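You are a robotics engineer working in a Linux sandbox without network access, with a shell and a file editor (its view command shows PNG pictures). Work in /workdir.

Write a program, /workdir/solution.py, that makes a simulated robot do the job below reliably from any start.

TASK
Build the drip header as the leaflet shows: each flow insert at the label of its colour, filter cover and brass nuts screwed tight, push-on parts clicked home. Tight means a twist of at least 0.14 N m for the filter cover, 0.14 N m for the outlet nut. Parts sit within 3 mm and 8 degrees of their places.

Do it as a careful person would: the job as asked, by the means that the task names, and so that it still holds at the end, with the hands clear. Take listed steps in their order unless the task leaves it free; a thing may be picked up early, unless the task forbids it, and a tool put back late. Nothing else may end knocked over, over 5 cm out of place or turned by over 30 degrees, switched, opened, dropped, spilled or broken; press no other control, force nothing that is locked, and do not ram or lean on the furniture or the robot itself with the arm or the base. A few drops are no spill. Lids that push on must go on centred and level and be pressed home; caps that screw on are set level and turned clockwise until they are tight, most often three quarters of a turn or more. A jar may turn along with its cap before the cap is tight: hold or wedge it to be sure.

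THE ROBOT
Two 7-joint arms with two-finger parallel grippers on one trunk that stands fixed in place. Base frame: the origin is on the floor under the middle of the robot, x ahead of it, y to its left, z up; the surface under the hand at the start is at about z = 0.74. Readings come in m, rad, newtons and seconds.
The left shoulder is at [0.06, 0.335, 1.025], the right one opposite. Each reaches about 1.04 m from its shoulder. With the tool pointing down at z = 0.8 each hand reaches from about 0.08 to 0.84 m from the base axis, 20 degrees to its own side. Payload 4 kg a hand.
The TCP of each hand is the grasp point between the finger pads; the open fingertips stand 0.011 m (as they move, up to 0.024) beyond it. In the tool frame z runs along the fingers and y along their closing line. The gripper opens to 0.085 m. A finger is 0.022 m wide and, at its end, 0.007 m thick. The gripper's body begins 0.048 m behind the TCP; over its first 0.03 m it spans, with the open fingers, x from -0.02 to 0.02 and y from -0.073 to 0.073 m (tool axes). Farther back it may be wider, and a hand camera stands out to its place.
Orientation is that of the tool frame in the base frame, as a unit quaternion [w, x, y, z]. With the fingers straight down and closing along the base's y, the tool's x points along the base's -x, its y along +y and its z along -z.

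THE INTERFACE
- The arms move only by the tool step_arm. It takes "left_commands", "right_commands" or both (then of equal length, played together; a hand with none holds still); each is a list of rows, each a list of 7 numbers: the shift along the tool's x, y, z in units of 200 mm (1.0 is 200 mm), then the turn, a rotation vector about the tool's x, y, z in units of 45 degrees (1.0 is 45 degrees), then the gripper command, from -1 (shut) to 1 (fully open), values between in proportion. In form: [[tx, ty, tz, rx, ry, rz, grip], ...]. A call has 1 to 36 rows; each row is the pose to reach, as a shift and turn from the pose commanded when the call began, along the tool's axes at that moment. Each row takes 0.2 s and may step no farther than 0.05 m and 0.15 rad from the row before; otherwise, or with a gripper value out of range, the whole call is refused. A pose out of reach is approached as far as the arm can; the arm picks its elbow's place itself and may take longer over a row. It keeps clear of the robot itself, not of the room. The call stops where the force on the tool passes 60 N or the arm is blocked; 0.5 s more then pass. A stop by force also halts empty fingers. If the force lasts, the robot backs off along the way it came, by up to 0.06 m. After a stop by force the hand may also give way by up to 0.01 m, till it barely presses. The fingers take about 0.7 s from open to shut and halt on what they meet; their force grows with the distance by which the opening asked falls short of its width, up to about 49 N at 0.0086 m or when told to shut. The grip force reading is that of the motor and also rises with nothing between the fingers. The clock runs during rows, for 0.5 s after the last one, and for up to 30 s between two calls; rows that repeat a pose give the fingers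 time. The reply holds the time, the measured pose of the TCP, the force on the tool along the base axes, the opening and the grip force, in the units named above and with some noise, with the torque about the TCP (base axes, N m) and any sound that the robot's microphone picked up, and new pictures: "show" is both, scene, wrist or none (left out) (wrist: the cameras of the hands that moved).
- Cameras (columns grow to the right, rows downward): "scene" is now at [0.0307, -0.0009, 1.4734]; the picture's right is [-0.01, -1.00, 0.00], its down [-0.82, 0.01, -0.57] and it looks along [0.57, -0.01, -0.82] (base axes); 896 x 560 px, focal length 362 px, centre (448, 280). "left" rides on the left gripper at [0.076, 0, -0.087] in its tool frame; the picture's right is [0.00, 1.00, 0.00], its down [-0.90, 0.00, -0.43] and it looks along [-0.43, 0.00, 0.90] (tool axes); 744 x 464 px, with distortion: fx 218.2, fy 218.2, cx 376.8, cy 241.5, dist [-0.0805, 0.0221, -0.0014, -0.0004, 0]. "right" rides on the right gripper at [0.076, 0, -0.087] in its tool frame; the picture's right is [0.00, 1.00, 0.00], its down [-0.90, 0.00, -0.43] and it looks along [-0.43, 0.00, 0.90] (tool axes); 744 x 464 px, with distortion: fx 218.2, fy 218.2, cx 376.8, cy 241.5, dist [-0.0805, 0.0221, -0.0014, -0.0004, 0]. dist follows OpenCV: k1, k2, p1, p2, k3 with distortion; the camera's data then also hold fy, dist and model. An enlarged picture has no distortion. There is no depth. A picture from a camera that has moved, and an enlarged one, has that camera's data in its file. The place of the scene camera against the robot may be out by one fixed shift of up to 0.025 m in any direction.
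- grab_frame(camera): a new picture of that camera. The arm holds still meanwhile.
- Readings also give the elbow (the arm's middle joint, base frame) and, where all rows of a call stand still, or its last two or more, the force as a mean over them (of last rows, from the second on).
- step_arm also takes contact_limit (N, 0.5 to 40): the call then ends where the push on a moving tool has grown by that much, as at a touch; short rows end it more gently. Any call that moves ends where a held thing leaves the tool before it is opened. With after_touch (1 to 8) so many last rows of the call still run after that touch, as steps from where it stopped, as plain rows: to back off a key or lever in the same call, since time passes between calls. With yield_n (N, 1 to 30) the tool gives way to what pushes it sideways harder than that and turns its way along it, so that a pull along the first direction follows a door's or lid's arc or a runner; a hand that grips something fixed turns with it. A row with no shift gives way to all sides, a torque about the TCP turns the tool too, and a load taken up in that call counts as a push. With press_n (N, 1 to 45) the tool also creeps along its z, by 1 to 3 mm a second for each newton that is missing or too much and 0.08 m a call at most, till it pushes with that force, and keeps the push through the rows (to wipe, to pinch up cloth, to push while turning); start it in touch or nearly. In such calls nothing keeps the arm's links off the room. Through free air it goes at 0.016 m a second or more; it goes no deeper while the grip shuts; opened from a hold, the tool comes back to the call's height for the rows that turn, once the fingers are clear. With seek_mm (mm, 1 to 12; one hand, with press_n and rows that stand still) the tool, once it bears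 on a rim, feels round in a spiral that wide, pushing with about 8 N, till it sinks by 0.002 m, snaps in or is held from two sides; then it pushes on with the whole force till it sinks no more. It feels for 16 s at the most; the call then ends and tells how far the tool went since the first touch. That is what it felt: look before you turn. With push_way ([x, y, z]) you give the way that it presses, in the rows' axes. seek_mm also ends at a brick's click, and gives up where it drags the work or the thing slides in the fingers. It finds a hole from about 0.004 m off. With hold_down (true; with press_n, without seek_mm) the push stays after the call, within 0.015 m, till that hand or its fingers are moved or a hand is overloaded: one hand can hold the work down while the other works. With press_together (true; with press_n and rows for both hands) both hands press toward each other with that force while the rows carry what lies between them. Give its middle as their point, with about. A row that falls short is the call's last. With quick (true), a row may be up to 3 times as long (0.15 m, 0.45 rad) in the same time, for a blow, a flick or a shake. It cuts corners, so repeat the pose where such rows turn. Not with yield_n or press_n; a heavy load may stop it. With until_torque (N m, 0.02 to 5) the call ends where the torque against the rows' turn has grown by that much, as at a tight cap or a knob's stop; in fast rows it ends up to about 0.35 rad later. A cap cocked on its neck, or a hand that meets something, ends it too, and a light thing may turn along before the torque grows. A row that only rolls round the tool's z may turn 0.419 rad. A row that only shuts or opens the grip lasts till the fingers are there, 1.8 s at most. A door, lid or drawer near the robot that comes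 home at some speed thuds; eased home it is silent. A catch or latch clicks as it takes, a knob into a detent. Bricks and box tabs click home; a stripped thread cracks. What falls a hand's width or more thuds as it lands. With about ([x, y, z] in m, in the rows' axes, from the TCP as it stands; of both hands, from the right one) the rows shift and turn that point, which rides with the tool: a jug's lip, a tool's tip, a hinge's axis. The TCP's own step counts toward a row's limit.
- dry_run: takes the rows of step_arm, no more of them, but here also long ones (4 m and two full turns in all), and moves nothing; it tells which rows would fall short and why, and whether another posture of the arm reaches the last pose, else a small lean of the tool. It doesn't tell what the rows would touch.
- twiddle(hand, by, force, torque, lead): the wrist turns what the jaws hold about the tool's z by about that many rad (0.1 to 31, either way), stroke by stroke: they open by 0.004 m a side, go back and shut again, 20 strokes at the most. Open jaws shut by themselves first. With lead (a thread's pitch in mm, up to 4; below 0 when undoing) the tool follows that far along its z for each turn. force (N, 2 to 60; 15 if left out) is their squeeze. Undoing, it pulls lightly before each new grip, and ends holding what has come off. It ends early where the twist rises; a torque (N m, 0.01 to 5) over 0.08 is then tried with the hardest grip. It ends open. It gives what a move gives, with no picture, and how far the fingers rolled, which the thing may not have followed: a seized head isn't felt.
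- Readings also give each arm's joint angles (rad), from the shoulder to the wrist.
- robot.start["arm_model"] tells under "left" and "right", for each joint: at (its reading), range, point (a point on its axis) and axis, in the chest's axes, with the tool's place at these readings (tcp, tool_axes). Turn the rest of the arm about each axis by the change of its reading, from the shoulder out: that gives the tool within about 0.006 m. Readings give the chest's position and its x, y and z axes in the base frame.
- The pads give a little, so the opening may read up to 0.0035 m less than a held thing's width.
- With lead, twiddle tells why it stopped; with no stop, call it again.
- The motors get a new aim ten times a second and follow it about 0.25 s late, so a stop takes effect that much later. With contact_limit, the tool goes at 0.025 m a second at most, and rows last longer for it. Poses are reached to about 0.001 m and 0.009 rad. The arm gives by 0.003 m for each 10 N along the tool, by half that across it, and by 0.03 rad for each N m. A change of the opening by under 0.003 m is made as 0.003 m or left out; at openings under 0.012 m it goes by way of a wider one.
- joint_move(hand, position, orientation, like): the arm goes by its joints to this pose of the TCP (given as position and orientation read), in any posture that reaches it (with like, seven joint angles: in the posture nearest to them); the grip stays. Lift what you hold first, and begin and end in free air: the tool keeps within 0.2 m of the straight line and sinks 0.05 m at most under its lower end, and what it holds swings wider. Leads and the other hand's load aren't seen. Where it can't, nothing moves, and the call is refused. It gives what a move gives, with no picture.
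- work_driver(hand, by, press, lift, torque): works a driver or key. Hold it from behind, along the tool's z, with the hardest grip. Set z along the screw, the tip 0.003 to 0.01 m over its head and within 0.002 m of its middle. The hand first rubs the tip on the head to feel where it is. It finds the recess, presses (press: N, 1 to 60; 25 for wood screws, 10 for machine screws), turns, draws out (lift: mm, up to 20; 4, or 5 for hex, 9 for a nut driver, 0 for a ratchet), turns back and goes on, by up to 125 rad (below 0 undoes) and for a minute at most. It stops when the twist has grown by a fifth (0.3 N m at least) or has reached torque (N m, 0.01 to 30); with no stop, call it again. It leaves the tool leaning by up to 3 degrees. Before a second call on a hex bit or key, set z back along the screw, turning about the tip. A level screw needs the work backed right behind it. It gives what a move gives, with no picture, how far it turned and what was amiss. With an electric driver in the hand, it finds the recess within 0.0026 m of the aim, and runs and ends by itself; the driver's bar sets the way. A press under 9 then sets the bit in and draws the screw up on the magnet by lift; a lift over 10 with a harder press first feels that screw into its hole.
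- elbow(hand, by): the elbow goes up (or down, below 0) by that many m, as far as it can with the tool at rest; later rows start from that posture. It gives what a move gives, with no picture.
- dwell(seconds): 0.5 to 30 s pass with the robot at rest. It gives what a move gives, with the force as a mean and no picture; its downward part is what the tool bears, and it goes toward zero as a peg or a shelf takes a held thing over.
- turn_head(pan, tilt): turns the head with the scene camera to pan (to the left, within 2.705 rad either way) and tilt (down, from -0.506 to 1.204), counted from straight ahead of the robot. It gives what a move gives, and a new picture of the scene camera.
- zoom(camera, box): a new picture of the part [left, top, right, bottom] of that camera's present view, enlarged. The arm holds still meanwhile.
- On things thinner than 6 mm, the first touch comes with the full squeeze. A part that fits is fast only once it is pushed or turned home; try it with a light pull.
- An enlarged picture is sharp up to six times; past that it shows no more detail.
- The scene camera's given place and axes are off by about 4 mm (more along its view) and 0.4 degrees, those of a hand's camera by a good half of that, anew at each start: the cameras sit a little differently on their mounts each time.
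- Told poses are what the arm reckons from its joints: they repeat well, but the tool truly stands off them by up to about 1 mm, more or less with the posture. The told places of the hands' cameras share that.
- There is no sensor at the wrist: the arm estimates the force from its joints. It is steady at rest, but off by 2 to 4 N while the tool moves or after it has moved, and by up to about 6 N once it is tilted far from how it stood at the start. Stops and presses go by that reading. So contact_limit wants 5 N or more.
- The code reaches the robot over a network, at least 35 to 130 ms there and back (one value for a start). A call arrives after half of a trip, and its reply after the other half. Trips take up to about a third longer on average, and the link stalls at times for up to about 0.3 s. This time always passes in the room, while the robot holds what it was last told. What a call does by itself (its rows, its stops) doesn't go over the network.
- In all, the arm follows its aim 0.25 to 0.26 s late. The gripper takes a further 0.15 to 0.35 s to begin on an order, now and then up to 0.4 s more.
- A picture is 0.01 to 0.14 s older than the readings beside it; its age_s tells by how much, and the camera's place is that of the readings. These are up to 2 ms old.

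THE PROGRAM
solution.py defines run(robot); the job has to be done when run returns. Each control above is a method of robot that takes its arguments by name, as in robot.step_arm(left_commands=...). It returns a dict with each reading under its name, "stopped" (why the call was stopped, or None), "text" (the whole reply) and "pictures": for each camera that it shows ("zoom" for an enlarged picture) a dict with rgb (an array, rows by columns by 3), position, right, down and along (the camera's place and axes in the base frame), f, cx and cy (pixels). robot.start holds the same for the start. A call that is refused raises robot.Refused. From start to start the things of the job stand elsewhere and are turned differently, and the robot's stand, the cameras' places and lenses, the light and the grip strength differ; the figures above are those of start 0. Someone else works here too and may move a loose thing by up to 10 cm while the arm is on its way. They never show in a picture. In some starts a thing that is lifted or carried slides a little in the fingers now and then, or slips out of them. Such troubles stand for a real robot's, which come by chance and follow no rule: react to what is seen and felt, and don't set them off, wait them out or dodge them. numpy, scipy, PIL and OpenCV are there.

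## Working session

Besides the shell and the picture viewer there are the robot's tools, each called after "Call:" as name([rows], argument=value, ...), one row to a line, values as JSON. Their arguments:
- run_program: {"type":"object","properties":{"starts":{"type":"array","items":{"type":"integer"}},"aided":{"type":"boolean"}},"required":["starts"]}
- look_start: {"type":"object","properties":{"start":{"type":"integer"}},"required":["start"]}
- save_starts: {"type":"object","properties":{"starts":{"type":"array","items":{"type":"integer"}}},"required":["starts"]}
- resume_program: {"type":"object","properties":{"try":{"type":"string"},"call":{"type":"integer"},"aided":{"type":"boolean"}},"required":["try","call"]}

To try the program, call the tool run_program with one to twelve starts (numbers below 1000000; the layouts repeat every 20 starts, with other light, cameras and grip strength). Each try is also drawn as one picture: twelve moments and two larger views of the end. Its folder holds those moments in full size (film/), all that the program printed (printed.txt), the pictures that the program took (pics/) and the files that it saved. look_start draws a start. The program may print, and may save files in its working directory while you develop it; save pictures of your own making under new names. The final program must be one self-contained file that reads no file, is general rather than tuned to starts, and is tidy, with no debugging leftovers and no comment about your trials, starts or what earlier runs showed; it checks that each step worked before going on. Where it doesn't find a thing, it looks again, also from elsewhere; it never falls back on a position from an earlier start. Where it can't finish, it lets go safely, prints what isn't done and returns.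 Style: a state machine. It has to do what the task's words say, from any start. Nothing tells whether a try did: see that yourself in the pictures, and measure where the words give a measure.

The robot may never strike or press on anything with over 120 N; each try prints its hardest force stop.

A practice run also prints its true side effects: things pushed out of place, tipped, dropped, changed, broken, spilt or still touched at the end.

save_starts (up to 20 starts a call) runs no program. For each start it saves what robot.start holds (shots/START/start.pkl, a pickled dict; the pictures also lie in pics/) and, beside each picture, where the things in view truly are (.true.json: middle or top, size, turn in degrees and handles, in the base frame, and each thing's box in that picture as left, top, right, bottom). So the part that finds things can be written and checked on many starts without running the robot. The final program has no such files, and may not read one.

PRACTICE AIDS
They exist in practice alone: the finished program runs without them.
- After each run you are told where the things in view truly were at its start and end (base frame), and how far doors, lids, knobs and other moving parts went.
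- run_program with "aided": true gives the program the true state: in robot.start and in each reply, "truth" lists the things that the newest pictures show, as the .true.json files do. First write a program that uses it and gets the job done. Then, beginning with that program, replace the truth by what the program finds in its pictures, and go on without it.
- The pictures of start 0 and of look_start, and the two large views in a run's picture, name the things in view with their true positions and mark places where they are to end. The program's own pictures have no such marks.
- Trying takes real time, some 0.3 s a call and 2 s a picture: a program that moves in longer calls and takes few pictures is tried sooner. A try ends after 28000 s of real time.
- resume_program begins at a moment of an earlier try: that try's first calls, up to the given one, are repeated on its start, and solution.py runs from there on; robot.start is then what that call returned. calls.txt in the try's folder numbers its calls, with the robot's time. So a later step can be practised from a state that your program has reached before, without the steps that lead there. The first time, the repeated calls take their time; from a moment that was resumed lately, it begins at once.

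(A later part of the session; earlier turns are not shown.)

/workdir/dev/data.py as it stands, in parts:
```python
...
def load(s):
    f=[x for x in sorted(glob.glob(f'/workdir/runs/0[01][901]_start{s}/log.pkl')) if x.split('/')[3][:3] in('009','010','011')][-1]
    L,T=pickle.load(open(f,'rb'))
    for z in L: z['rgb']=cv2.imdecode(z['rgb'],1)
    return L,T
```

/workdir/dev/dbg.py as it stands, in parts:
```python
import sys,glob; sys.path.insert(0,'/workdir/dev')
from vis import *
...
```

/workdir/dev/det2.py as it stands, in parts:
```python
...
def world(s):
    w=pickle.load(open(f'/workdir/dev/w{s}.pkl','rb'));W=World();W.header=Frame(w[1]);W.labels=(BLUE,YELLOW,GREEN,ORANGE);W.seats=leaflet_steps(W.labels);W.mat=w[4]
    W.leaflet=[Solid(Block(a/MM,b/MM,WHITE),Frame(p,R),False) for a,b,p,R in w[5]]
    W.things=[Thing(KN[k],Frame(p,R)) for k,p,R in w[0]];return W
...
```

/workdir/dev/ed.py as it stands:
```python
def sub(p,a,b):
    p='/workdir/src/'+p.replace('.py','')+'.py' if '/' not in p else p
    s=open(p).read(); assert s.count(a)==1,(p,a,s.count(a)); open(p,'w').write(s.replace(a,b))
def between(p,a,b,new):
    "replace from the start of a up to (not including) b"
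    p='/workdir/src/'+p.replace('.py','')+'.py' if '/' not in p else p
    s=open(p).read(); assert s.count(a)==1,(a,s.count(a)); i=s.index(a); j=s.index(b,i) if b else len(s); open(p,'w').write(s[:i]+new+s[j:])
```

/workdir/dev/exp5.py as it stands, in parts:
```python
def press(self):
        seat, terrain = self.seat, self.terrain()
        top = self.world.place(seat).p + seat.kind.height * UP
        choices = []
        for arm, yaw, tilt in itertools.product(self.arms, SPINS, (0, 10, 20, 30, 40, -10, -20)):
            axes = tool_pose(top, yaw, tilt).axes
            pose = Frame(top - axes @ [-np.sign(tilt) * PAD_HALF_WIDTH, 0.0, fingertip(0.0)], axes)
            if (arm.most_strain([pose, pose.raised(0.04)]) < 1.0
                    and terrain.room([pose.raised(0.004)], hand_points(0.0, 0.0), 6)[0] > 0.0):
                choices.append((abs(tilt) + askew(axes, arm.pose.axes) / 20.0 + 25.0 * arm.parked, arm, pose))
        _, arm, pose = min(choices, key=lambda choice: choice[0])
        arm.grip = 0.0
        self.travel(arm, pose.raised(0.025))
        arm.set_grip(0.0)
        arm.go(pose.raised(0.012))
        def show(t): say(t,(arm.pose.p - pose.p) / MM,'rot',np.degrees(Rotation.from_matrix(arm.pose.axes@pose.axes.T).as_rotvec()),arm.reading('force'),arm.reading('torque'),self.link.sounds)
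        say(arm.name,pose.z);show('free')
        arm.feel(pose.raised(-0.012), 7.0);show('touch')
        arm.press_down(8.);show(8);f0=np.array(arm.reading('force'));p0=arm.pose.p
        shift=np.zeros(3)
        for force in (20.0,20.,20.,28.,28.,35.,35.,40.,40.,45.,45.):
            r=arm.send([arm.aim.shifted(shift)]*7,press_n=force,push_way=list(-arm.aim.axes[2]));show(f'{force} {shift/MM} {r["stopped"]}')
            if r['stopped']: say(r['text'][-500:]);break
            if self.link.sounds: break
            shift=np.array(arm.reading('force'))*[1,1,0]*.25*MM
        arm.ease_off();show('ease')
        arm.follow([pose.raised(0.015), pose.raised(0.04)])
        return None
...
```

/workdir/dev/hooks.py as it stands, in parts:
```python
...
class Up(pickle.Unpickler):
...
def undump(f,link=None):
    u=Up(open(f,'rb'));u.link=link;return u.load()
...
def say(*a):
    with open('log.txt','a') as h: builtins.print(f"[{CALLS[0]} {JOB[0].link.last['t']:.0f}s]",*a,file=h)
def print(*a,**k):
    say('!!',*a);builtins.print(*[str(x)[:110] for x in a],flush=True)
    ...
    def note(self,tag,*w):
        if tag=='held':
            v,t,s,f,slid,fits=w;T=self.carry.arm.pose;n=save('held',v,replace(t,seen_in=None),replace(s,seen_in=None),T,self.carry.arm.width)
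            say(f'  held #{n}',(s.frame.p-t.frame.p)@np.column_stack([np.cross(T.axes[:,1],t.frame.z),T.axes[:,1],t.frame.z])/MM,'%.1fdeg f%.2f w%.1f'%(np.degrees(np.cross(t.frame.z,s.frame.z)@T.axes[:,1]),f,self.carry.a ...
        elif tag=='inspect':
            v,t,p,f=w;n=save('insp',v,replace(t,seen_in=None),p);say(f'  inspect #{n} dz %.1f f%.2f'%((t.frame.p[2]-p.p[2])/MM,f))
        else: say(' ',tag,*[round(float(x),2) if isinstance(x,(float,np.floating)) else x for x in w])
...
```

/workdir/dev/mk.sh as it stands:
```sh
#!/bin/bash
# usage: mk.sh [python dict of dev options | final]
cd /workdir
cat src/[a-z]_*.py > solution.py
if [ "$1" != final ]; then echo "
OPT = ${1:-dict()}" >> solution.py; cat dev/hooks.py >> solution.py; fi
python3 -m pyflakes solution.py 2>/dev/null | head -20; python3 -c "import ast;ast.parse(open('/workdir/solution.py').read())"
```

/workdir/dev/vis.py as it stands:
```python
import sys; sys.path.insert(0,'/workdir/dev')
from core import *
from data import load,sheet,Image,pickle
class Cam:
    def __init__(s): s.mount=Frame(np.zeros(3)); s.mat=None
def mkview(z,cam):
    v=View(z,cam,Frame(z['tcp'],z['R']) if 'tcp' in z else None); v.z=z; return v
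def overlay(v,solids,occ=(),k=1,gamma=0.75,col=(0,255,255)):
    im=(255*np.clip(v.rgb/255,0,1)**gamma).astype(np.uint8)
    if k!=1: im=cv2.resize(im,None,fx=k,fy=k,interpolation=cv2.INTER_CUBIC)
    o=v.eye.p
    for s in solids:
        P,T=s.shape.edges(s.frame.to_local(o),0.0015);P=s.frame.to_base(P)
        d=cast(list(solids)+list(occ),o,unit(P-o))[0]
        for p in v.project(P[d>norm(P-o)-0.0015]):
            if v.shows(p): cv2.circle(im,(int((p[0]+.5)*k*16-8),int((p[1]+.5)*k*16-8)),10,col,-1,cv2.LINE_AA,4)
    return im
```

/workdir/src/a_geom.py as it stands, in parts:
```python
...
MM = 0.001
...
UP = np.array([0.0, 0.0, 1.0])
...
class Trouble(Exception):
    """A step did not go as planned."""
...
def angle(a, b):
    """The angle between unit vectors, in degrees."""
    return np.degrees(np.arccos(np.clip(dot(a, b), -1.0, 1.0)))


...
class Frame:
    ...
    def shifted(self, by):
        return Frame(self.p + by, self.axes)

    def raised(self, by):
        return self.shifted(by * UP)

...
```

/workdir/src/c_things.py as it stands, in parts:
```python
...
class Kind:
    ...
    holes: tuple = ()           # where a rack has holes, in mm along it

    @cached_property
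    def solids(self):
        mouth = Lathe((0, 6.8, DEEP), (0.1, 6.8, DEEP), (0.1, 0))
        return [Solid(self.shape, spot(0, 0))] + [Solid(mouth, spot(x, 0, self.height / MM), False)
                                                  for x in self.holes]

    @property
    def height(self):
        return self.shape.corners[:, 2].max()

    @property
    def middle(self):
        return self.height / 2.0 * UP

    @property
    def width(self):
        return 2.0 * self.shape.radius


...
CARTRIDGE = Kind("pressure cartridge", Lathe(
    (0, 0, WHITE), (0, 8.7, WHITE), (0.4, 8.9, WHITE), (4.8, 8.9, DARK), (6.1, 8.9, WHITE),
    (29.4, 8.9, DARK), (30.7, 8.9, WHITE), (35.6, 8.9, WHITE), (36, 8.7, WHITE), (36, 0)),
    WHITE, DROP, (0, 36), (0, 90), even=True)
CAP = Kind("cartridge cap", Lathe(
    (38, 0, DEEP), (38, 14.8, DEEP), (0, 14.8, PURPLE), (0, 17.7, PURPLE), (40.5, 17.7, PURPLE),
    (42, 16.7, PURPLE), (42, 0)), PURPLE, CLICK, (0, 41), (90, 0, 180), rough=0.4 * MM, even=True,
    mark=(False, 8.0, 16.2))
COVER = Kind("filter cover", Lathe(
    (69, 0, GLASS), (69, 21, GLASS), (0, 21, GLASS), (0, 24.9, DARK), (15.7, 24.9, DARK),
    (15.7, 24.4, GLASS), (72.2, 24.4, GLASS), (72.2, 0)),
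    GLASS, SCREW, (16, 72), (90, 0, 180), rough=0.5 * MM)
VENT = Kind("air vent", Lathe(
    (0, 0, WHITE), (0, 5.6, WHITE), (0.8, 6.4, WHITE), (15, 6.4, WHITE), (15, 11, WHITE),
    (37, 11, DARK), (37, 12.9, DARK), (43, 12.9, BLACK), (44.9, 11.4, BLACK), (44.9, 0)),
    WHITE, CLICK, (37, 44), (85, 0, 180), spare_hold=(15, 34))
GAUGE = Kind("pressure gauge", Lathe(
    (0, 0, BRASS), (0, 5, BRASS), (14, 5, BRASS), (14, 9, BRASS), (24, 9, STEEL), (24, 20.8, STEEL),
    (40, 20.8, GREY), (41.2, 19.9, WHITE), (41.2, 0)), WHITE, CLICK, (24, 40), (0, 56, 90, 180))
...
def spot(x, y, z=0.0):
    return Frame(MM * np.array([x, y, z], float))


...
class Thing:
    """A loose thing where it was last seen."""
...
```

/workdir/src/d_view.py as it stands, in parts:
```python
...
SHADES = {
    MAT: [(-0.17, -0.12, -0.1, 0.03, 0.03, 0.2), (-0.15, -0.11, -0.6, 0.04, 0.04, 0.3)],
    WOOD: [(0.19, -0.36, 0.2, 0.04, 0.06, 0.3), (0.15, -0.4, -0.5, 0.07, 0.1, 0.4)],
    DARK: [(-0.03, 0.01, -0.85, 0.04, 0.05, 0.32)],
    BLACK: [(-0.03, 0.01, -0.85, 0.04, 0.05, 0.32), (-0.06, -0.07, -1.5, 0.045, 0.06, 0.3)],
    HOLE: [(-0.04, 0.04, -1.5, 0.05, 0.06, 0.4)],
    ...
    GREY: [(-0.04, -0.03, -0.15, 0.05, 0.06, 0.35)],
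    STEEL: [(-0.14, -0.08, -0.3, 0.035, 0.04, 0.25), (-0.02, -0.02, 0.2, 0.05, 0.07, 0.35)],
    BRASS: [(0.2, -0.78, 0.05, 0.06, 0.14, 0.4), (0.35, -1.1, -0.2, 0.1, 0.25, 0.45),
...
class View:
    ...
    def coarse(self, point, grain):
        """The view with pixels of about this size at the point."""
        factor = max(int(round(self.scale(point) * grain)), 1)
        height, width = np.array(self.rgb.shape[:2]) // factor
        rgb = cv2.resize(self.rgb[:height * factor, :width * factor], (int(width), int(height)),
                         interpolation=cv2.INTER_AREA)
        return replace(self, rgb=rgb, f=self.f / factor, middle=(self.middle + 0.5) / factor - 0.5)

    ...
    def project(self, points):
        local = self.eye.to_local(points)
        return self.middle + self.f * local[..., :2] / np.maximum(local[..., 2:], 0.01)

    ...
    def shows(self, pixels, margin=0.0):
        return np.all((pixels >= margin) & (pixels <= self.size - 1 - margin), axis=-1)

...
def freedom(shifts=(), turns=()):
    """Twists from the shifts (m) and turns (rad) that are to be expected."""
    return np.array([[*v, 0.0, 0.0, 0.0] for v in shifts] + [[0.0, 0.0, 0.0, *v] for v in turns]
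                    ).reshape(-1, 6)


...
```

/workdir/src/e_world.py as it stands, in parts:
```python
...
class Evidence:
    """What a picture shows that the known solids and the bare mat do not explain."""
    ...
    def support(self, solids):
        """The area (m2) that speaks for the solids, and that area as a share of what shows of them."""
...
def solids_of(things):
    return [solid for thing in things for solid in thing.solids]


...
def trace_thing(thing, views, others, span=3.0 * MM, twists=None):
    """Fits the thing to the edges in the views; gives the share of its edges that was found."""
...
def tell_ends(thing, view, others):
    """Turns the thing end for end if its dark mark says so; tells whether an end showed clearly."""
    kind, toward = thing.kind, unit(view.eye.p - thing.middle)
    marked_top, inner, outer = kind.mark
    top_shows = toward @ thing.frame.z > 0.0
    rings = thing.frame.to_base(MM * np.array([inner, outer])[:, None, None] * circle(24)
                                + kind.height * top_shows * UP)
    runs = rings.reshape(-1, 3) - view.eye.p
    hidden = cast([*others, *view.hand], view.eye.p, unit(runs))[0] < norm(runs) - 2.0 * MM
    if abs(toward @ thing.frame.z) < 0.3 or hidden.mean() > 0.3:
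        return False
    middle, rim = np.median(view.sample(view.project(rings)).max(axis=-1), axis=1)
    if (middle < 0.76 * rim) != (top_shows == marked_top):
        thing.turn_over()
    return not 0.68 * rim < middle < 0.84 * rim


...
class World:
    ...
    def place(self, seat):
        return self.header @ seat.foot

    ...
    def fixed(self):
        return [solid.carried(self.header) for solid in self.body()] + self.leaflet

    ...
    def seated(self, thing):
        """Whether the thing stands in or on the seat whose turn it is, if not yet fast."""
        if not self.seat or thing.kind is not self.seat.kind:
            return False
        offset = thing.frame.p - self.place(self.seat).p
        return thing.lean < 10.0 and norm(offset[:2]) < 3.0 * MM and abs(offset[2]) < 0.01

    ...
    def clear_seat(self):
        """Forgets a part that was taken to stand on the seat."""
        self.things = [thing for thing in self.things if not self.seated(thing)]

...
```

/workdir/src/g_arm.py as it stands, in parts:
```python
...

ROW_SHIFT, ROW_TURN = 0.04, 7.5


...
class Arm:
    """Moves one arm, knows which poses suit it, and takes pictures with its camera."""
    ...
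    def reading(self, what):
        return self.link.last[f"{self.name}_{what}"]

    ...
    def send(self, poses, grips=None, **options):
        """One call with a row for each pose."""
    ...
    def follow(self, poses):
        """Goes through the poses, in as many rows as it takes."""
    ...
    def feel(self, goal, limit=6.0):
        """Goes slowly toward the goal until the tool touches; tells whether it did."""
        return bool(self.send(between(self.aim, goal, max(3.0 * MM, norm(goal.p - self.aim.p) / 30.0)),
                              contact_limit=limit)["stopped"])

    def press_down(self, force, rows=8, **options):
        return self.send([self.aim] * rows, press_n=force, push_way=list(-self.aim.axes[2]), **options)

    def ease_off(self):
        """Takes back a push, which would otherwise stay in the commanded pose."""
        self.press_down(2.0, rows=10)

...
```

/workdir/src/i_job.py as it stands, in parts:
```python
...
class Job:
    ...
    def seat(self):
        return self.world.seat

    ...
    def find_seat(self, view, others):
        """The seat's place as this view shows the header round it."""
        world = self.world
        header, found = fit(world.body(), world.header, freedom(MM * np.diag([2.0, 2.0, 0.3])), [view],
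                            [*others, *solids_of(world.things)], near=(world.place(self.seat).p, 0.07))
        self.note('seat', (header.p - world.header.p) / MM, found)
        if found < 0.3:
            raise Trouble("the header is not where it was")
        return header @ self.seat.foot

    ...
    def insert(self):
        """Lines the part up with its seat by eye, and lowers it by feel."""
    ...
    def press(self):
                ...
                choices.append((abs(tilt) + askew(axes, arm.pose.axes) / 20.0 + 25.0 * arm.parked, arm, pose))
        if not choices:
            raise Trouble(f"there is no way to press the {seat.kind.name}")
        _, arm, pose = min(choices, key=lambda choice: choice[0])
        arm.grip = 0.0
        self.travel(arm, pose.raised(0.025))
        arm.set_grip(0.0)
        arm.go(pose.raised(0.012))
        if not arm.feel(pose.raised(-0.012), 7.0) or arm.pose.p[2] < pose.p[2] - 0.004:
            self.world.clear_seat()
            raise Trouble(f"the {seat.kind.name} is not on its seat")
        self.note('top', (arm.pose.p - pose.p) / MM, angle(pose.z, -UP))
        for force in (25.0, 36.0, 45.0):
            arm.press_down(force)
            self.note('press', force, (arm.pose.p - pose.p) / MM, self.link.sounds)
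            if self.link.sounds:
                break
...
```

```bash
cd /workdir && python3 - <<'E'
import json,glob
f=sorted(glob.glob('shots/0/pics/*scene*.true.json'))[0]
d=json.load(open(f))
print(json.dumps(d)[:1500])
E
cat runs/020_start12/log.txt | cut -c1-200; cat dev/ed.py; cat src/h_plan.py
```

```text
{"time_s": 0.0, "things": [{"name": "filter screen", "centre": [0.664, 0.255, 0.773], "size": [0.022, 0.022, 0.066], "yaw": -122.0, "tilt": 0, "foot_top_z": [0.74, 0.806], "box": [339, 224, 354, 247]}, {"name": "pressure cartridge", "centre": [0.47, 0.168, 0.758], "size": [0.018, 0.018, 0.036], "yaw": 96.0, "tilt": 0, "foot_top_z": [0.74, 0.776], "box": [369, 297, 379, 311]}, {"name": "blue flow insert", "centre": [0.568, 0.079, 0.756], "size": [0.013, 0.013, 0.032], "yaw": 79.0, "tilt": 0, "foot_top_z": [0.74, 0.772], "box": [411, 263, 418, 275]}, {"name": "yellow flow insert", "centre": [0.519, 0.197, 0.756], "size": [0.013, 0.013, 0.032], "yaw": -106.0, "tilt": 0, "foot_top_z": [0.74, 0.772], "box": [360, 281, 367, 292]}, {"name": "green flow insert", "centre": [0.559, -0.029, 0.756], "size": [0.013, 0.013, 0.032], "yaw": -41.0, "tilt": 0, "foot_top_z": [0.74, 0.772], "box": [456, 266, 462, 277]}, {"name": "orange flow insert", "centre": [0.404, 0.02, 0.756], "size": [0.013, 0.013, 0.032], "yaw": 162.0, "tilt": 0, "foot_top_z": [0.74, 0.772], "box": [436, 324, 442, 335]}, {"name": "filter cover", "centre": [0.438, 0.377, 0.763], "size": [0.049, 0.047, 0.073], "yaw": -8.0, "tilt": 90, "foot_top_z": [0.74, 0.787], "box": [255, 303, 299, 329]}, {"name": "cartridge cap", "centre": [0.675, 0.44, 0.757], "size": [0.036, 0.034, 0.042], "yaw": -65.0, "tilt": 90, "foot_top_z": [0.74, 0.774], "box": [269, 227, 287, 248]}, {"name": "pressure gauge", "centre": [0.379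, 0.215, 0.76], "s
[287 530s] SET_UP
[295 551s] right [ 0.24  0.24 -0.94]
[295 551s] free [-0.06  0.25 11.06] rot [-0.04  0.3  -0.11] [1.8, 1.4, 1.2] [-0.27, 0.16, 0.11] []
[296 554s] touch [-0.06  0.55  0.36] rot [-0.05  0.03 -0.1 ] [1.3, 1.9, 0.1] [-0.23, 0.15, 0.15] []
[297 556s] 8 [0.24 0.65 0.26] rot [-0.03 -0.32 -0.14] [-1.8, 1.3, 8.1] [-0.18, 0.22, 0.13] []
[298 558s] 20.0 [0. 0. 0.] None [1.74 1.05 0.16] rot [ 0.26 -0.71 -0.11] [-4.2, 1.7, 19.5] [-0.28, 0.28, 0.04] []
[299 560s] 20.0 [-1.05  0.42  0.  ] None [1.34 1.05 0.16] rot [ 0.24 -0.96 -0.15] [-2.9, 1.7, 20.2] [-0.34, 0.24, 0.1] []
[300 562s] 20.0 [-0.72  0.42  0.  ] None [1.34 1.25 0.16] rot [ 0.24 -0.96 -0.15] [-2.7, 0.8, 20.1] [-0.3, 0.24, 0.12] []
[301 564s]   heard snap
[301 564s] 28.0 [-0.68  0.2   0.  ] None [-0.46  0.35 -1.04] rot [-0.01 -0.95 -0.18] [-9.8, -1.3, 28.7] [-0.21, 0.57, 0.18] ['snap']
[302 566s] ease [-0.66  0.25 -0.84] rot [-0.03 -0.32 -0.14] [4.2, 0.1, 1.9] [0.04, 0.12, 0.23] ['snap']
[303 567s] !! END real 29 cpu 1 troubles 0
def sub(p,a,b):
    p='/workdir/src/'+p.replace('.py','')+'.py' if '/' not in p else p
    s=open(p).read(); assert s.count(a)==1,(p,a,s.count(a)); open(p,'w').write(s.replace(a,b))
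def between(p,a,b,new):
    "replace from the start of a up to (not including) b"
    p='/workdir/src/'+p.replace('.py','')+'.py' if '/' not in p else p
    s=open(p).read(); assert s.count(a)==1,(a,s.count(a)); i=s.index(a); j=s.index(b,i) if b else len(s); open(p,'w').write(s[:i]+new+s[j:])


# ---------------------------------------------------------------- planning how to carry a part

SPINS = np.arange(0.0, 360.0, 15.0)
ROLLS = np.array([side + roll for side in (90.0, 270.0) for roll in (-30, -22, -15, -9, -4, 0, 4, 9, 15, 22, 30)])
SLANTS = (0, 10, 20, 30, 35, 40, 45, 50, 55, 70, 90, 110, 130, 145, 180)
BERTHS = ((1, 12.0), (2, 6.0), (4, 2.0), (7, 0.0))      # room beside the hand in mm, and its cost
CARRY_COST = 12.0


@dataclass(frozen=True, eq=False)
class Holds:
    """Ways to hold a kind of part at one opening: its foot and axes in the tool frame, and a cost for each."""
    width: float
    p: np.ndarray
    axes: np.ndarray
    cost: np.ndarray

    def __getitem__(self, k):
        return Frame(self.p[k], self.axes[k])


def holds_along(kind, stretch):
    """Holds (foot, axes, cost) with the pads on this stretch of the part's wall."""
    tip, stations = fingertip(kind.width), MM * np.arange(stretch[0] + 0.25, stretch[1], 0.5)
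    pad = np.array([[x, 0.0, z] for x in (-PAD_HALF_WIDTH, PAD_HALF_WIDTH) for z in (tip, tip - PAD_LENGTH)])
    points = hand_points(kind.width)
    palm = points[points[:, 2] < tip - PAD_LENGTH - 6.0 * MM]
    enough, holds = min(0.016, 0.9 * np.ptp(stations)), []
    for slant in sorted({sign * slant for slant in SLANTS for sign in (1, -1)} - {-180}):
        axes = turn([0.0, math.radians(180.0 - slant), 0.0])
        up, forward = axes[:, 2], axes[:, 0] * (1.0 if slant < 0 else -1.0)
        for bite in MM * np.array([4.5, 7.5, 11.0] if slant % 180 else [11.0]):
            good = []
            for low in np.arange(stations[-1], stations[0] - PAD_LENGTH, -2.5 * MM):
                frame = Frame(forward * (np.max(pad @ forward) - bite) + up * (np.min(pad @ up) - low), axes)
                x, _, z = (frame.p + stations[:, None] * up).T
                depth = np.min([PAD_HALF_WIDTH - np.abs(x), tip - z, z - tip + PAD_LENGTH], axis=0)
                contact = 0.5 * MM * np.sum(np.clip(depth / (3.0 * MM), 0.0, 1.0))
                if contact > 0.3 * enough and clearance(palm, [Solid(kind.shape, frame)]) > 2.0 * MM:
                    good.append((frame.p, axes, 10.0 * max(1.0 - contact / enough, 0.0)
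                                 + 8.0 * max(1.0 - depth.max() / 0.008, 0.0) ** 2))
            if abs(slant) > 90:
                good.reverse()
            holds += [(p, axes, cost + 0.08 * k) for k, (p, _, cost) in enumerate(good) if k < 6 or k % 4 == 3]
    return holds


@lru_cache
def side_holds(kind):
    holds = holds_along(kind, kind.hold)
    if kind.spare_hold:
        holds += [(p, axes, cost + CARRY_COST) for p, axes, cost in holds_along(kind, kind.spare_hold)]
    return Holds(kind.width, *map(np.array, zip(*holds)))


@lru_cache
def end_holds(kind):
    """Holds with one pad on each end of the part."""
    holds = [(np.array([off, -way * kind.height / 2.0, fingertip(kind.height) - bite]),
              np.array([[0.0, -way, 0.0], [0.0, 0.0, way], [-1.0, 0.0, 0.0]]), (abs(off) - bite) / MM + 9.0)
             for way in (1.0, -1.0) for off in MM * np.array([0.0, 4.0, -4.0, 8.0, -8.0])
             for bite in MM * np.array([4.0, 9.0])]
    return Holds(kind.height, *map(np.array, zip(*holds)))


class Stand:
    """A way for a part to stand, with the cost of each arm, hold and spin round the part's axis there."""

    def __init__(self, holds, frame, terrain, arms, lift=0.04, slack=0.0):
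        self.holds, spins = holds, SPINS if abs(frame.z[2]) > 0.8 else ROLLS
        spun = Frame.along(frame.p, frame.z).axes @ turn(np.radians(spins)[:, None] * UP)
        self.axes = spun[None] @ self.holds.axes.transpose(0, 2, 1)[:, None]
        self.p = frame.p - (self.axes @ self.holds.p[:, None, :, None])[..., 0]
        tilt, roll = angle(self.axes[..., 2], -UP), np.abs(angle(self.axes[..., 1], UP) - 90.0)
        strain = np.array([np.maximum(arm.strain(self.p, self.axes), arm.strain(self.p + lift * UP, self.axes))
                           for arm in arms])
        cost = np.full(tilt.shape, np.inf)
        left = np.nonzero((tilt < 58.0) & (roll < 32.0) & (strain.min(axis=0) <= 1.0))
        points = hand_points(holds.width)
        for some, berth, price in [(points[::23], 1, np.inf), *((points, *entry) for entry in BERTHS)]:
            room = terrain.headroom(self.p[left], self.axes[left], some, berth) - slack
            left = tuple(index[room > 1.7 * MM] for index in left)
            cost[left] = np.minimum(cost[left], price + np.maximum(4.0 - room[room > 1.7 * MM] / MM, 0.0))
        self.cost = np.where(strain <= 1.0, cost + tilt / 25.0 + roll / 4.0 + 12.0 * np.maximum(strain - 0.8, 0.0),
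                             np.inf)
        self.strokes = np.zeros(self.cost.shape)

    def pose(self, hold, spin):
        return Frame(self.p[hold, spin], self.axes[hold, spin])

    def leave_room_to_screw(self):
        """Prices each pose by the strokes that it takes to screw the part home from there."""
        worst, best = self.cost, np.full(self.cost.shape, np.inf)
        for count in range(1, 17):
            worst = np.maximum(worst, np.roll(self.cost, count, axis=-1))
            cost = worst + 60.0 / count if count >= 4 else np.full(worst.shape, np.inf)
            self.strokes[cost < best] = count * SPINS[1]
            best = np.minimum(best, cost)
        self.cost = best

    @cached_property
    def least(self):
        """For each arm and hold: the cost at the best spin."""
        return self.cost.min(axis=2)

    def costs_to(self, other):
        """For each arm and hold: the cost of a carry from here to the other stand."""
        return CARRY_COST + self.holds.cost + self.least + other.least


@dataclass(eq=False)
class Carry:
    """One arm takes a thing and puts it at a goal: onto its seat, or down on the mat."""
    arm: Arm
    thing: Thing
    width: float        # the opening at which the fingers hold it
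    held: Frame         # the thing in the tool frame
    take: Frame         # the tool where it takes the thing
    put: Frame          # the tool where it has put the thing
    seat: Seat = None
    stroke: float = 0.0


class Planner:
    """Finds the first carry of the cheapest way to bring a part to its seat."""

    def __init__(self, world, arms):
        self.world, self.arms = world, arms
        self.terrain = Terrain(world.solids())

    def _source(self, thing, holds):
        """The thing's stand; poses that are far from where the hands now are cost more."""
        stand = Stand(holds, thing.frame, Terrain(self.world.solids(without=thing)), self.arms)
        for cost, arm in zip(stand.cost, self.arms):
            cost += (np.minimum(askew(stand.axes, arm.pose.axes) / 12.0, 2.5) + 1.5 * arm.parked
                     + 3.0 * np.sqrt(norm(stand.p - arm.pose.p)))
        return stand

    def _seat_stand(self, seat):
        world = self.world
        terrain = Terrain(world.fixed() + solids_of(thing for thing in world.things if not world.seated(thing)))
        stand = Stand(side_holds(seat.kind), world.place(seat), terrain, self.arms,
                      world.entry(seat) + 0.025, 2.5 * MM)
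        stand.cost += angle(stand.axes[..., 2], -UP) / 12.0
        if seat.kind.joint == SCREW:
            stand.leave_room_to_screw()
        return stand

    def _stops(self, kind, holds, ways, shunned=()):
        """Stands on free spots of the mat, for these (yaw, lean)."""
        wishes = [self.world.header.p * [0.0, 0.5, 0.0] + [0.45, y, 0.0] for y in (0.0, -0.2, 0.2)]
        return [Stand(holds, resting(kind, place, yaw, lean, TABLE_Z), self.terrain, self.arms)
                for place in self.terrain.free_spots(self.world.mat, wishes, shunned) for yaw, lean in ways]

    def _best(self, sources, goals):
        """The cheapest carry from a source to a goal, each goal with the cost of what is then left."""
        cost, thing, source, goal = min(
            ((source.costs_to(goal).min() + rest, thing, source, goal) for thing, source in sources
             for goal, rest in goals), key=lambda entry: entry[0], default=(np.inf, None, None, None))
        if cost == np.inf:
            return cost, None
        costs = source.costs_to(goal)
        side, hold = np.unravel_index(np.argmin(costs), costs.shape)
        first, last = np.argmin(source.cost[side, hold]), np.argmin(goal.cost[side, hold])
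        return cost, Carry(self.arms[side], thing, source.holds.width, source.holds[hold],
                           source.pose(hold, first), goal.pose(hold, last), stroke=goal.strokes[side, hold, last])

    def carry_for(self, seat, things):
        """The next carry that brings one of the things nearer to the seat, or None."""
        kind, final = seat.kind, self._seat_stand(seat)
        sources = [(thing, self._source(thing, final.holds)) for thing in things]
        cost, carry = self._best(sources, [(final, 0.0)])
        if carry:
            carry.seat = seat
        least = np.min(final.least + final.holds.cost)
        left = {final: 0.0}     # for each stand: the cost of the rest of the way
        for ways, carries in (([(0, 0)], 2), (lying(kind, 135, 180, 225), 2),
                              (lying(kind, 0, 45, 90, 112, 248, 270, 315), 4)):
            if cost < least + carries * (CARRY_COST + 4.0):
                break
            left.update({stop: np.inf for stop in self._stops(kind, final.holds, ways)})
            stops = [stop for stop in left if stop is not final]
            for stop in stops * 3:
                left[stop] = min(stop.costs_to(goal).min() + rest for goal, rest in left.items())
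            other_cost, other = self._best(sources, [(stop, left[stop]) for stop in stops])
            if other_cost + 3.0 < cost:
                cost, carry = other_cost, other
        return carry

    def carry_out(self, thing, shunned=()):
        """A carry that takes a thing to an open place by its wall or else by its ends, or None."""
        kind = thing.kind
        ways = [(0, 0), *(lying(kind, 135, 225, 45, 315) if thing.lean > 30.0 else ())]
        for holds in (side_holds(kind), end_holds(kind)):
            stops = [(stop, 0.0) for stop in self._stops(kind, holds, ways, shunned)]
            carry = self._best([(thing, self._source(thing, holds))], stops)[1]
            if carry:
                return carry
        return None

    def carry_to_free(self, seat, things):
        """A carry that takes one of the things out of a tight place, or another part away from it; or None."""
        def distance(other):
            return min(norm(other.middle - thing.middle) for thing in things)

        near = sorted((other for other in self.world.things
                       if other.kind.joint and other not in things and distance(other) < 0.12), key=distance)
        cleared = copy.copy(self.world)
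        cleared.things = [other for other in self.world.things if other not in near]
        if near and not Planner(cleared, self.arms).carry_for(seat, things):
            near = []
        carries = (self.carry_out(thing, [thing.middle for thing in things]) for thing in things + near)
        return next(filter(None, carries), None)


def lying(kind, *yaws):
    """The ways (yaw, lean) for a part to lie on its side with its top toward these headings."""
    return [(yaw, min(kind.leans, key=lambda lean: abs(lean - 90.0))) for yaw in yaws]
```

```bash
cd /workdir && cat > dev/e.py <<'E'
import sys; sys.path.insert(0,'/workdir/dev')
from ed import *
sub('g_arm','''    def press_down(self, force, rows=8, **options):
        return self.send([self.aim] * rows, press_n=force, push_way=list(-self.aim.axes[2]), **options)
''','''    def press_down(self, force, aside=np.zeros(3), rows=8, **options):
        """Pushes straight down; tells whether the call was stopped."""
        return self.send([self.aim.shifted(aside)] * rows, press_n=force,
                         push_way=list(-self.aim.axes[2]), **options)["stopped"]

    def press_until_heard(self, idle_force):
        """Pushes harder and harder until there is a sound, giving way to any force from the side."""
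        aside = np.zeros(3)
        for force in (20.0, 27.0, 27.0, 34.0, 34.0, 40.0, 40.0, 45.0, 45.0):
            if self.press_down(force, aside) or self.link.sounds:
                break
            aside = (self.force - idle_force) * [1.0, 1.0, 0.0] * GIVE_WAY
        self.ease_off()
''')
sub('g_arm','''ROW_SHIFT, ROW_TURN = 0.04, 7.5
''','''ROW_SHIFT, ROW_TURN = 0.04, 7.5     # m and degrees
GIVE_WAY = 0.25 * MM                # for each newton from the side
''')
sub('g_arm','''    @property
    def pose(self):''','''    @property
    def force(self):
        return np.array(self.reading("force"))

    @property
    def pose(self):''')
between('i_job','''        if not arm.feel(pose.raised(-0.012), 7.0) or arm.pose.p[2] < pose.p[2] - 0.004:''','''        arm.follow([pose.raised(0.015), pose.raised(0.04)])''','''        idle_force = arm.force
        if not arm.feel(pose.raised(-0.012), 7.0) or arm.pose.p[2] < pose.p[2] - 0.004:
            self.world.clear_seat()
            raise Trouble(f"the {seat.kind.name} is not on its seat")
        self.note('top', (arm.pose.p - pose.p) / MM, angle(pose.z, -UP))
        arm.press_until_heard(idle_force)
''')
sub('e_world','''    return not 0.68 * rim < middle < 0.84 * rim''','''    return abs(toward @ thing.frame.z) > 0.5 and not 0.68 * rim < middle < 0.84 * rim''')
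sub('i_job','''        if found < 0.3:
            raise Trouble("the header is not where it was")
        return header @ self.seat.foot''','''        return (header if found > 0.2 else world.header) @ self.seat.foot''')
sub('i_job','''"""The seat's place as this view shows the header round it."""''','''"""The seat's place as this view shows it, if enough of the header shows round it."""''')
E
python3 dev/e.py && cat >> dev/hooks.py <<'E'
_pd=Arm.press_down
def _press_down(self,force,aside=np.zeros(3),rows=8,**o):
    r=_pd(self,force,aside,rows,**o)
    if force>15: say('  press',force,aside/MM,self.force,'z %.1f'%(self.pose.p[2]/MM),r or '')
    return r
Arm.press_down=_press_down
E
export OMP_NUM_THREADS=1 OPENBLAS_NUM_THREADS=1; cat > dev/t3.py <<'E'
from dbg import *
from collections import defaultdict
R=defaultdict(list)
base=list(SHADES[STEEL])
def ev(W,v,kind,p,others):
    out=[]
    for extra in ([],[(0.1,-0.12,-0.15,0.12,0.1,0.35)]):
        SHADES[STEEL]=base+extra
        th=Thing(kind,p);fo=trace_thing(th,[v],others,7*MM,freedom([5*MM*UP]))
        out+=[fo,Evidence(v.coarse(th.middle,MM),others).support(th.solids)[1]]
    return tuple(out)
for f in sorted(glob.glob('/workdir/runs/01[78]_*/d*_insp.pkl')):
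    W,T,v,t,p=undump(f)
    cur=W.seat
    if cur.kind not in (GAUGE,VENT): continue
    others = W.fixed() + solids_of(o for o in W.things if not W.seated(o))
    if cur.kind is GAUGE: R['present',W.seats[-1].done].append(ev(W,v,GAUGE,p,others))
    else:
        g=W.place(W.seats[5])
        if v.shows(v.project(g.p+.02*UP),20): R['absent'].append(ev(W,v,GAUGE,g,others))
for f in sorted(glob.glob('/workdir/runs/018_*/d0[123]*_held.pkl')):
    W,T,v=undump(f)[:3]
    if W.seat.kind in (VENT,CAP,CARTRIDGE):
        g=W.place(W.seats[5])
        if v.shows(v.project(g.p+.02*UP),20): R['absent'].append(ev(W,v,GAUGE,g,W.fixed()))
for k in R: print(k,'  '.join('%.2f/%.2f>%.2f/%.2f'%r for r in R[k]))
E
dev/mk.sh && cd dev && timeout 570 python3 t3.py
```

```text
('present', False) 0.34/0.68>0.42/0.76  0.78/0.81>0.82/0.90  0.46/0.27>0.48/0.38  0.52/0.83>0.54/0.88  0.63/0.76>0.69/0.81  0.45/0.71>0.50/0.80  0.43/0.70>0.50/0.77  0.61/0.69>0.63/0.81  0.44/0.61>0.49/0.75  0.40/0.33>0.48/0.41  0.52/0.55>0.56/0.65  0.45/0.47>0.48/0.55  0.53/0.88>0.53/0.92  0.79/0.84>0.84/0.91  0.40/0.53>0.50/0.62  0.45/0.75>0.48/0.84  0.63/0.72>0.69/0.78  0.45/0.71>0.47/0.78  0.43/0.70>0.49/0.77
('present', True) 0.44/0.18>0.48/0.42  0.44/0.15>0.49/0.42  0.40/0.28>0.48/0.45  0.35/-0.01>0.43/0.27  0.39/-0.00>0.49/0.28  0.46/-0.01>0.52/0.26  0.48/0.44>0.51/0.63  0.38/0.33>0.45/0.51  0.47/0.50>0.51/0.65  0.42/0.74>0.44/0.89  0.36/-0.09>0.45/0.21
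```

```bash
cd /workdir && ls dev; export OMP_NUM_THREADS=1 OPENBLAS_NUM_THREADS=1; python3 - <<'E'
import sys; sys.path.insert(0,'/workdir/dev')
from ed import *
sub('d_view','''    STEEL: [(-0.14, -0.08, -0.3, 0.035, 0.04, 0.25), (-0.02, -0.02, 0.2, 0.05, 0.07, 0.35)],''','''    STEEL: [(-0.14, -0.08, -0.3, 0.035, 0.04, 0.25), (-0.02, -0.02, 0.2, 0.05, 0.07, 0.35),
            (0.1, -0.12, -0.15, 0.12, 0.1, 0.35)],''')
E
dev/mk.sh; cat > dev/t3.py <<'E'
from dbg import *
from collections import defaultdict
R=defaultdict(list)
for f in sorted(glob.glob('/workdir/runs/018_*/d*_insp.pkl')):
    W,T,v,t,p=undump(f)
    cur=W.seat
    if cur.kind not in (GAUGE,COVER): continue
    others = W.fixed() + solids_of(o for o in W.things if not W.seated(o))
    for dy in (-55,55):
        g=p@spot(0,dy) if cur.kind is GAUGE else p@spot(-dy*1.0-0,30+25*(dy<0))
        if not v.shows(v.project(g.p+.02*UP),40): continue
        th=Thing(cur.kind,g);fo=trace_thing(th,[v],others,7*MM,freedom([5*MM*UP]))
        R[cur.kind.name].append((fo,Evidence(v.coarse(th.middle,MM),others).support(th.solids)[1]))
for k in R: print(k,'  '.join('%.2f/%.2f'%r for r in R[k]))
E
cd dev && timeout 570 python3 t3.py
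```

```text
__pycache__
a.txt
b.txt
ba.py
ba2.py
ba3.py
c11.txt
c8.txt
cal_0_left.pkl
cal_0_right.pkl
cal_12_left.pkl
cal_12_right.pkl
cal_14_left.pkl
cal_14_right.pkl
cal_16_left.pkl
cal_16_right.pkl
cal_17_left.pkl
cal_17_right.pkl
cal_18_left.pkl
cal_18_right.pkl
cal_19_left.pkl
cal_19_right.pkl
cal_1_left.pkl
cal_1_right.pkl
cal_2_left.pkl
cal_2_right.pkl
cal_4_left.pkl
cal_4_right.pkl
cal_5_left.pkl
cal_5_right.pkl
cal_7_left.pkl
cal_7_right.pkl
cal_8_left.pkl
cal_8_right.pkl
cal_9_left.pkl
cal_9_right.pkl
calh.py
chain.py
chain2.py
col.pkl
col.py
core.py
core0.py
data.py
dbg.py
det.py
det0.png
det1.png
det12.png
det14.png
det16.png
det17.png
det18.png
det19.png
det2.png
det2.py
det4.png
det5.png
det7.png
det8.png
det9.png
e.py
e1.py
e2.py
ed.py
exp1.py
exp5.py
g4.py
geo1.py
geo2.py
geo3.py
gl.py
he_left_0.5.npy
he_left_0.npy
he_right_0.5.npy
he_right_0.npy
heldstat.py
hooks.py
hp.pkl
lib0.py
log.txt
m0.png
m1.png
mk.sh
model0.py
mont.py
mos0.png
mos1.png
mos12.png
mos14.png
mos16.png
mos17.png
mos18.png
mos19.png
mos2.png
mos5.png
mos7.png
mos8.png
mos9.png
moved.py
o.png
o2.png
old_c_arm.py
pairs.py
pairs_cap.pkl
pairs_cartridge.pkl
pairs_cover.pkl
pairs_gauge.pkl
pairs_handwheel.pkl
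pairs_insert.pkl
pairs_nut.pkl
pairs_screen.pkl
pairs_vent.pkl
pf.pkl
plan.py
pp.pkl
r0.pkl
r9.pkl
s.png
s1.png
s2.png
seatstat.py
sheet.py
sock.pkl
t1.py
t2.py
t3.py
tt.py
vis.py
w0.pkl
w1.pkl
w12.pkl
w14.pkl
w16.pkl
w17.pkl
w18.pkl
w19.pkl
w2.pkl
w4.pkl
w5.pkl
w7.pkl
w8.pkl
w9.pkl
filter cover 0.01/-0.13  0.02/-0.91  0.00/-0.33  0.01/-0.41  0.03/-0.91  0.04/-0.80  0.01/-0.33  0.02/-0.88  0.00/-0.09  0.01/-0.85  0.00/-0.52  0.01/-0.35  0.02/-0.86  0.00/-0.27  0.03/-0.84  0.04/-0.70  0.06/-0.81  0.01/-0.67  0.02/-0.81  0.02/-0.69  0.09/-0.13  0.02/-0.87  0.02/-0.84  0.00/-0.50  0.01/-0.91  0.02/-0.86  0.01/-0.38  0.01/-0.89  0.02/-0.87  0.00/-0.58  0.02/-0.88  0.04/-0.47  0.09/-0.31  0.06/-0.82  0.00/-0.00  0.10/-0.93
pressure gauge 0.00/-0.54  0.00/-0.72  0.03/-0.19  0.06/-0.35  0.03/-0.33  0.04/-0.53  0.01/-0.30  0.02/-0.50  0.03/-0.37  0.02/-0.61  0.10/-0.17  0.06/-0.22  0.10/-0.16  0.06/-0.24  0.08/-0.23  0.05/-0.26  0.02/-0.53  0.05/-0.35  0.02/-0.69  0.00/-0.60  0.03/-0.57  0.02/-0.76  0.04/-0.38  0.04/-0.57  0.04/-0.31  0.04/-0.48  0.06/-0.25  0.02/-0.19  0.04/-0.53  0.00/-0.34  0.00/-0.69  0.03/-0.30  0.03/-0.60  0.02/-0.59  0.04/-0.71  0.00/-0.59  0.02/-0.67  0.10/-0.42  0.05/-0.64  0.03/-0.24  0.08/-0.04
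```

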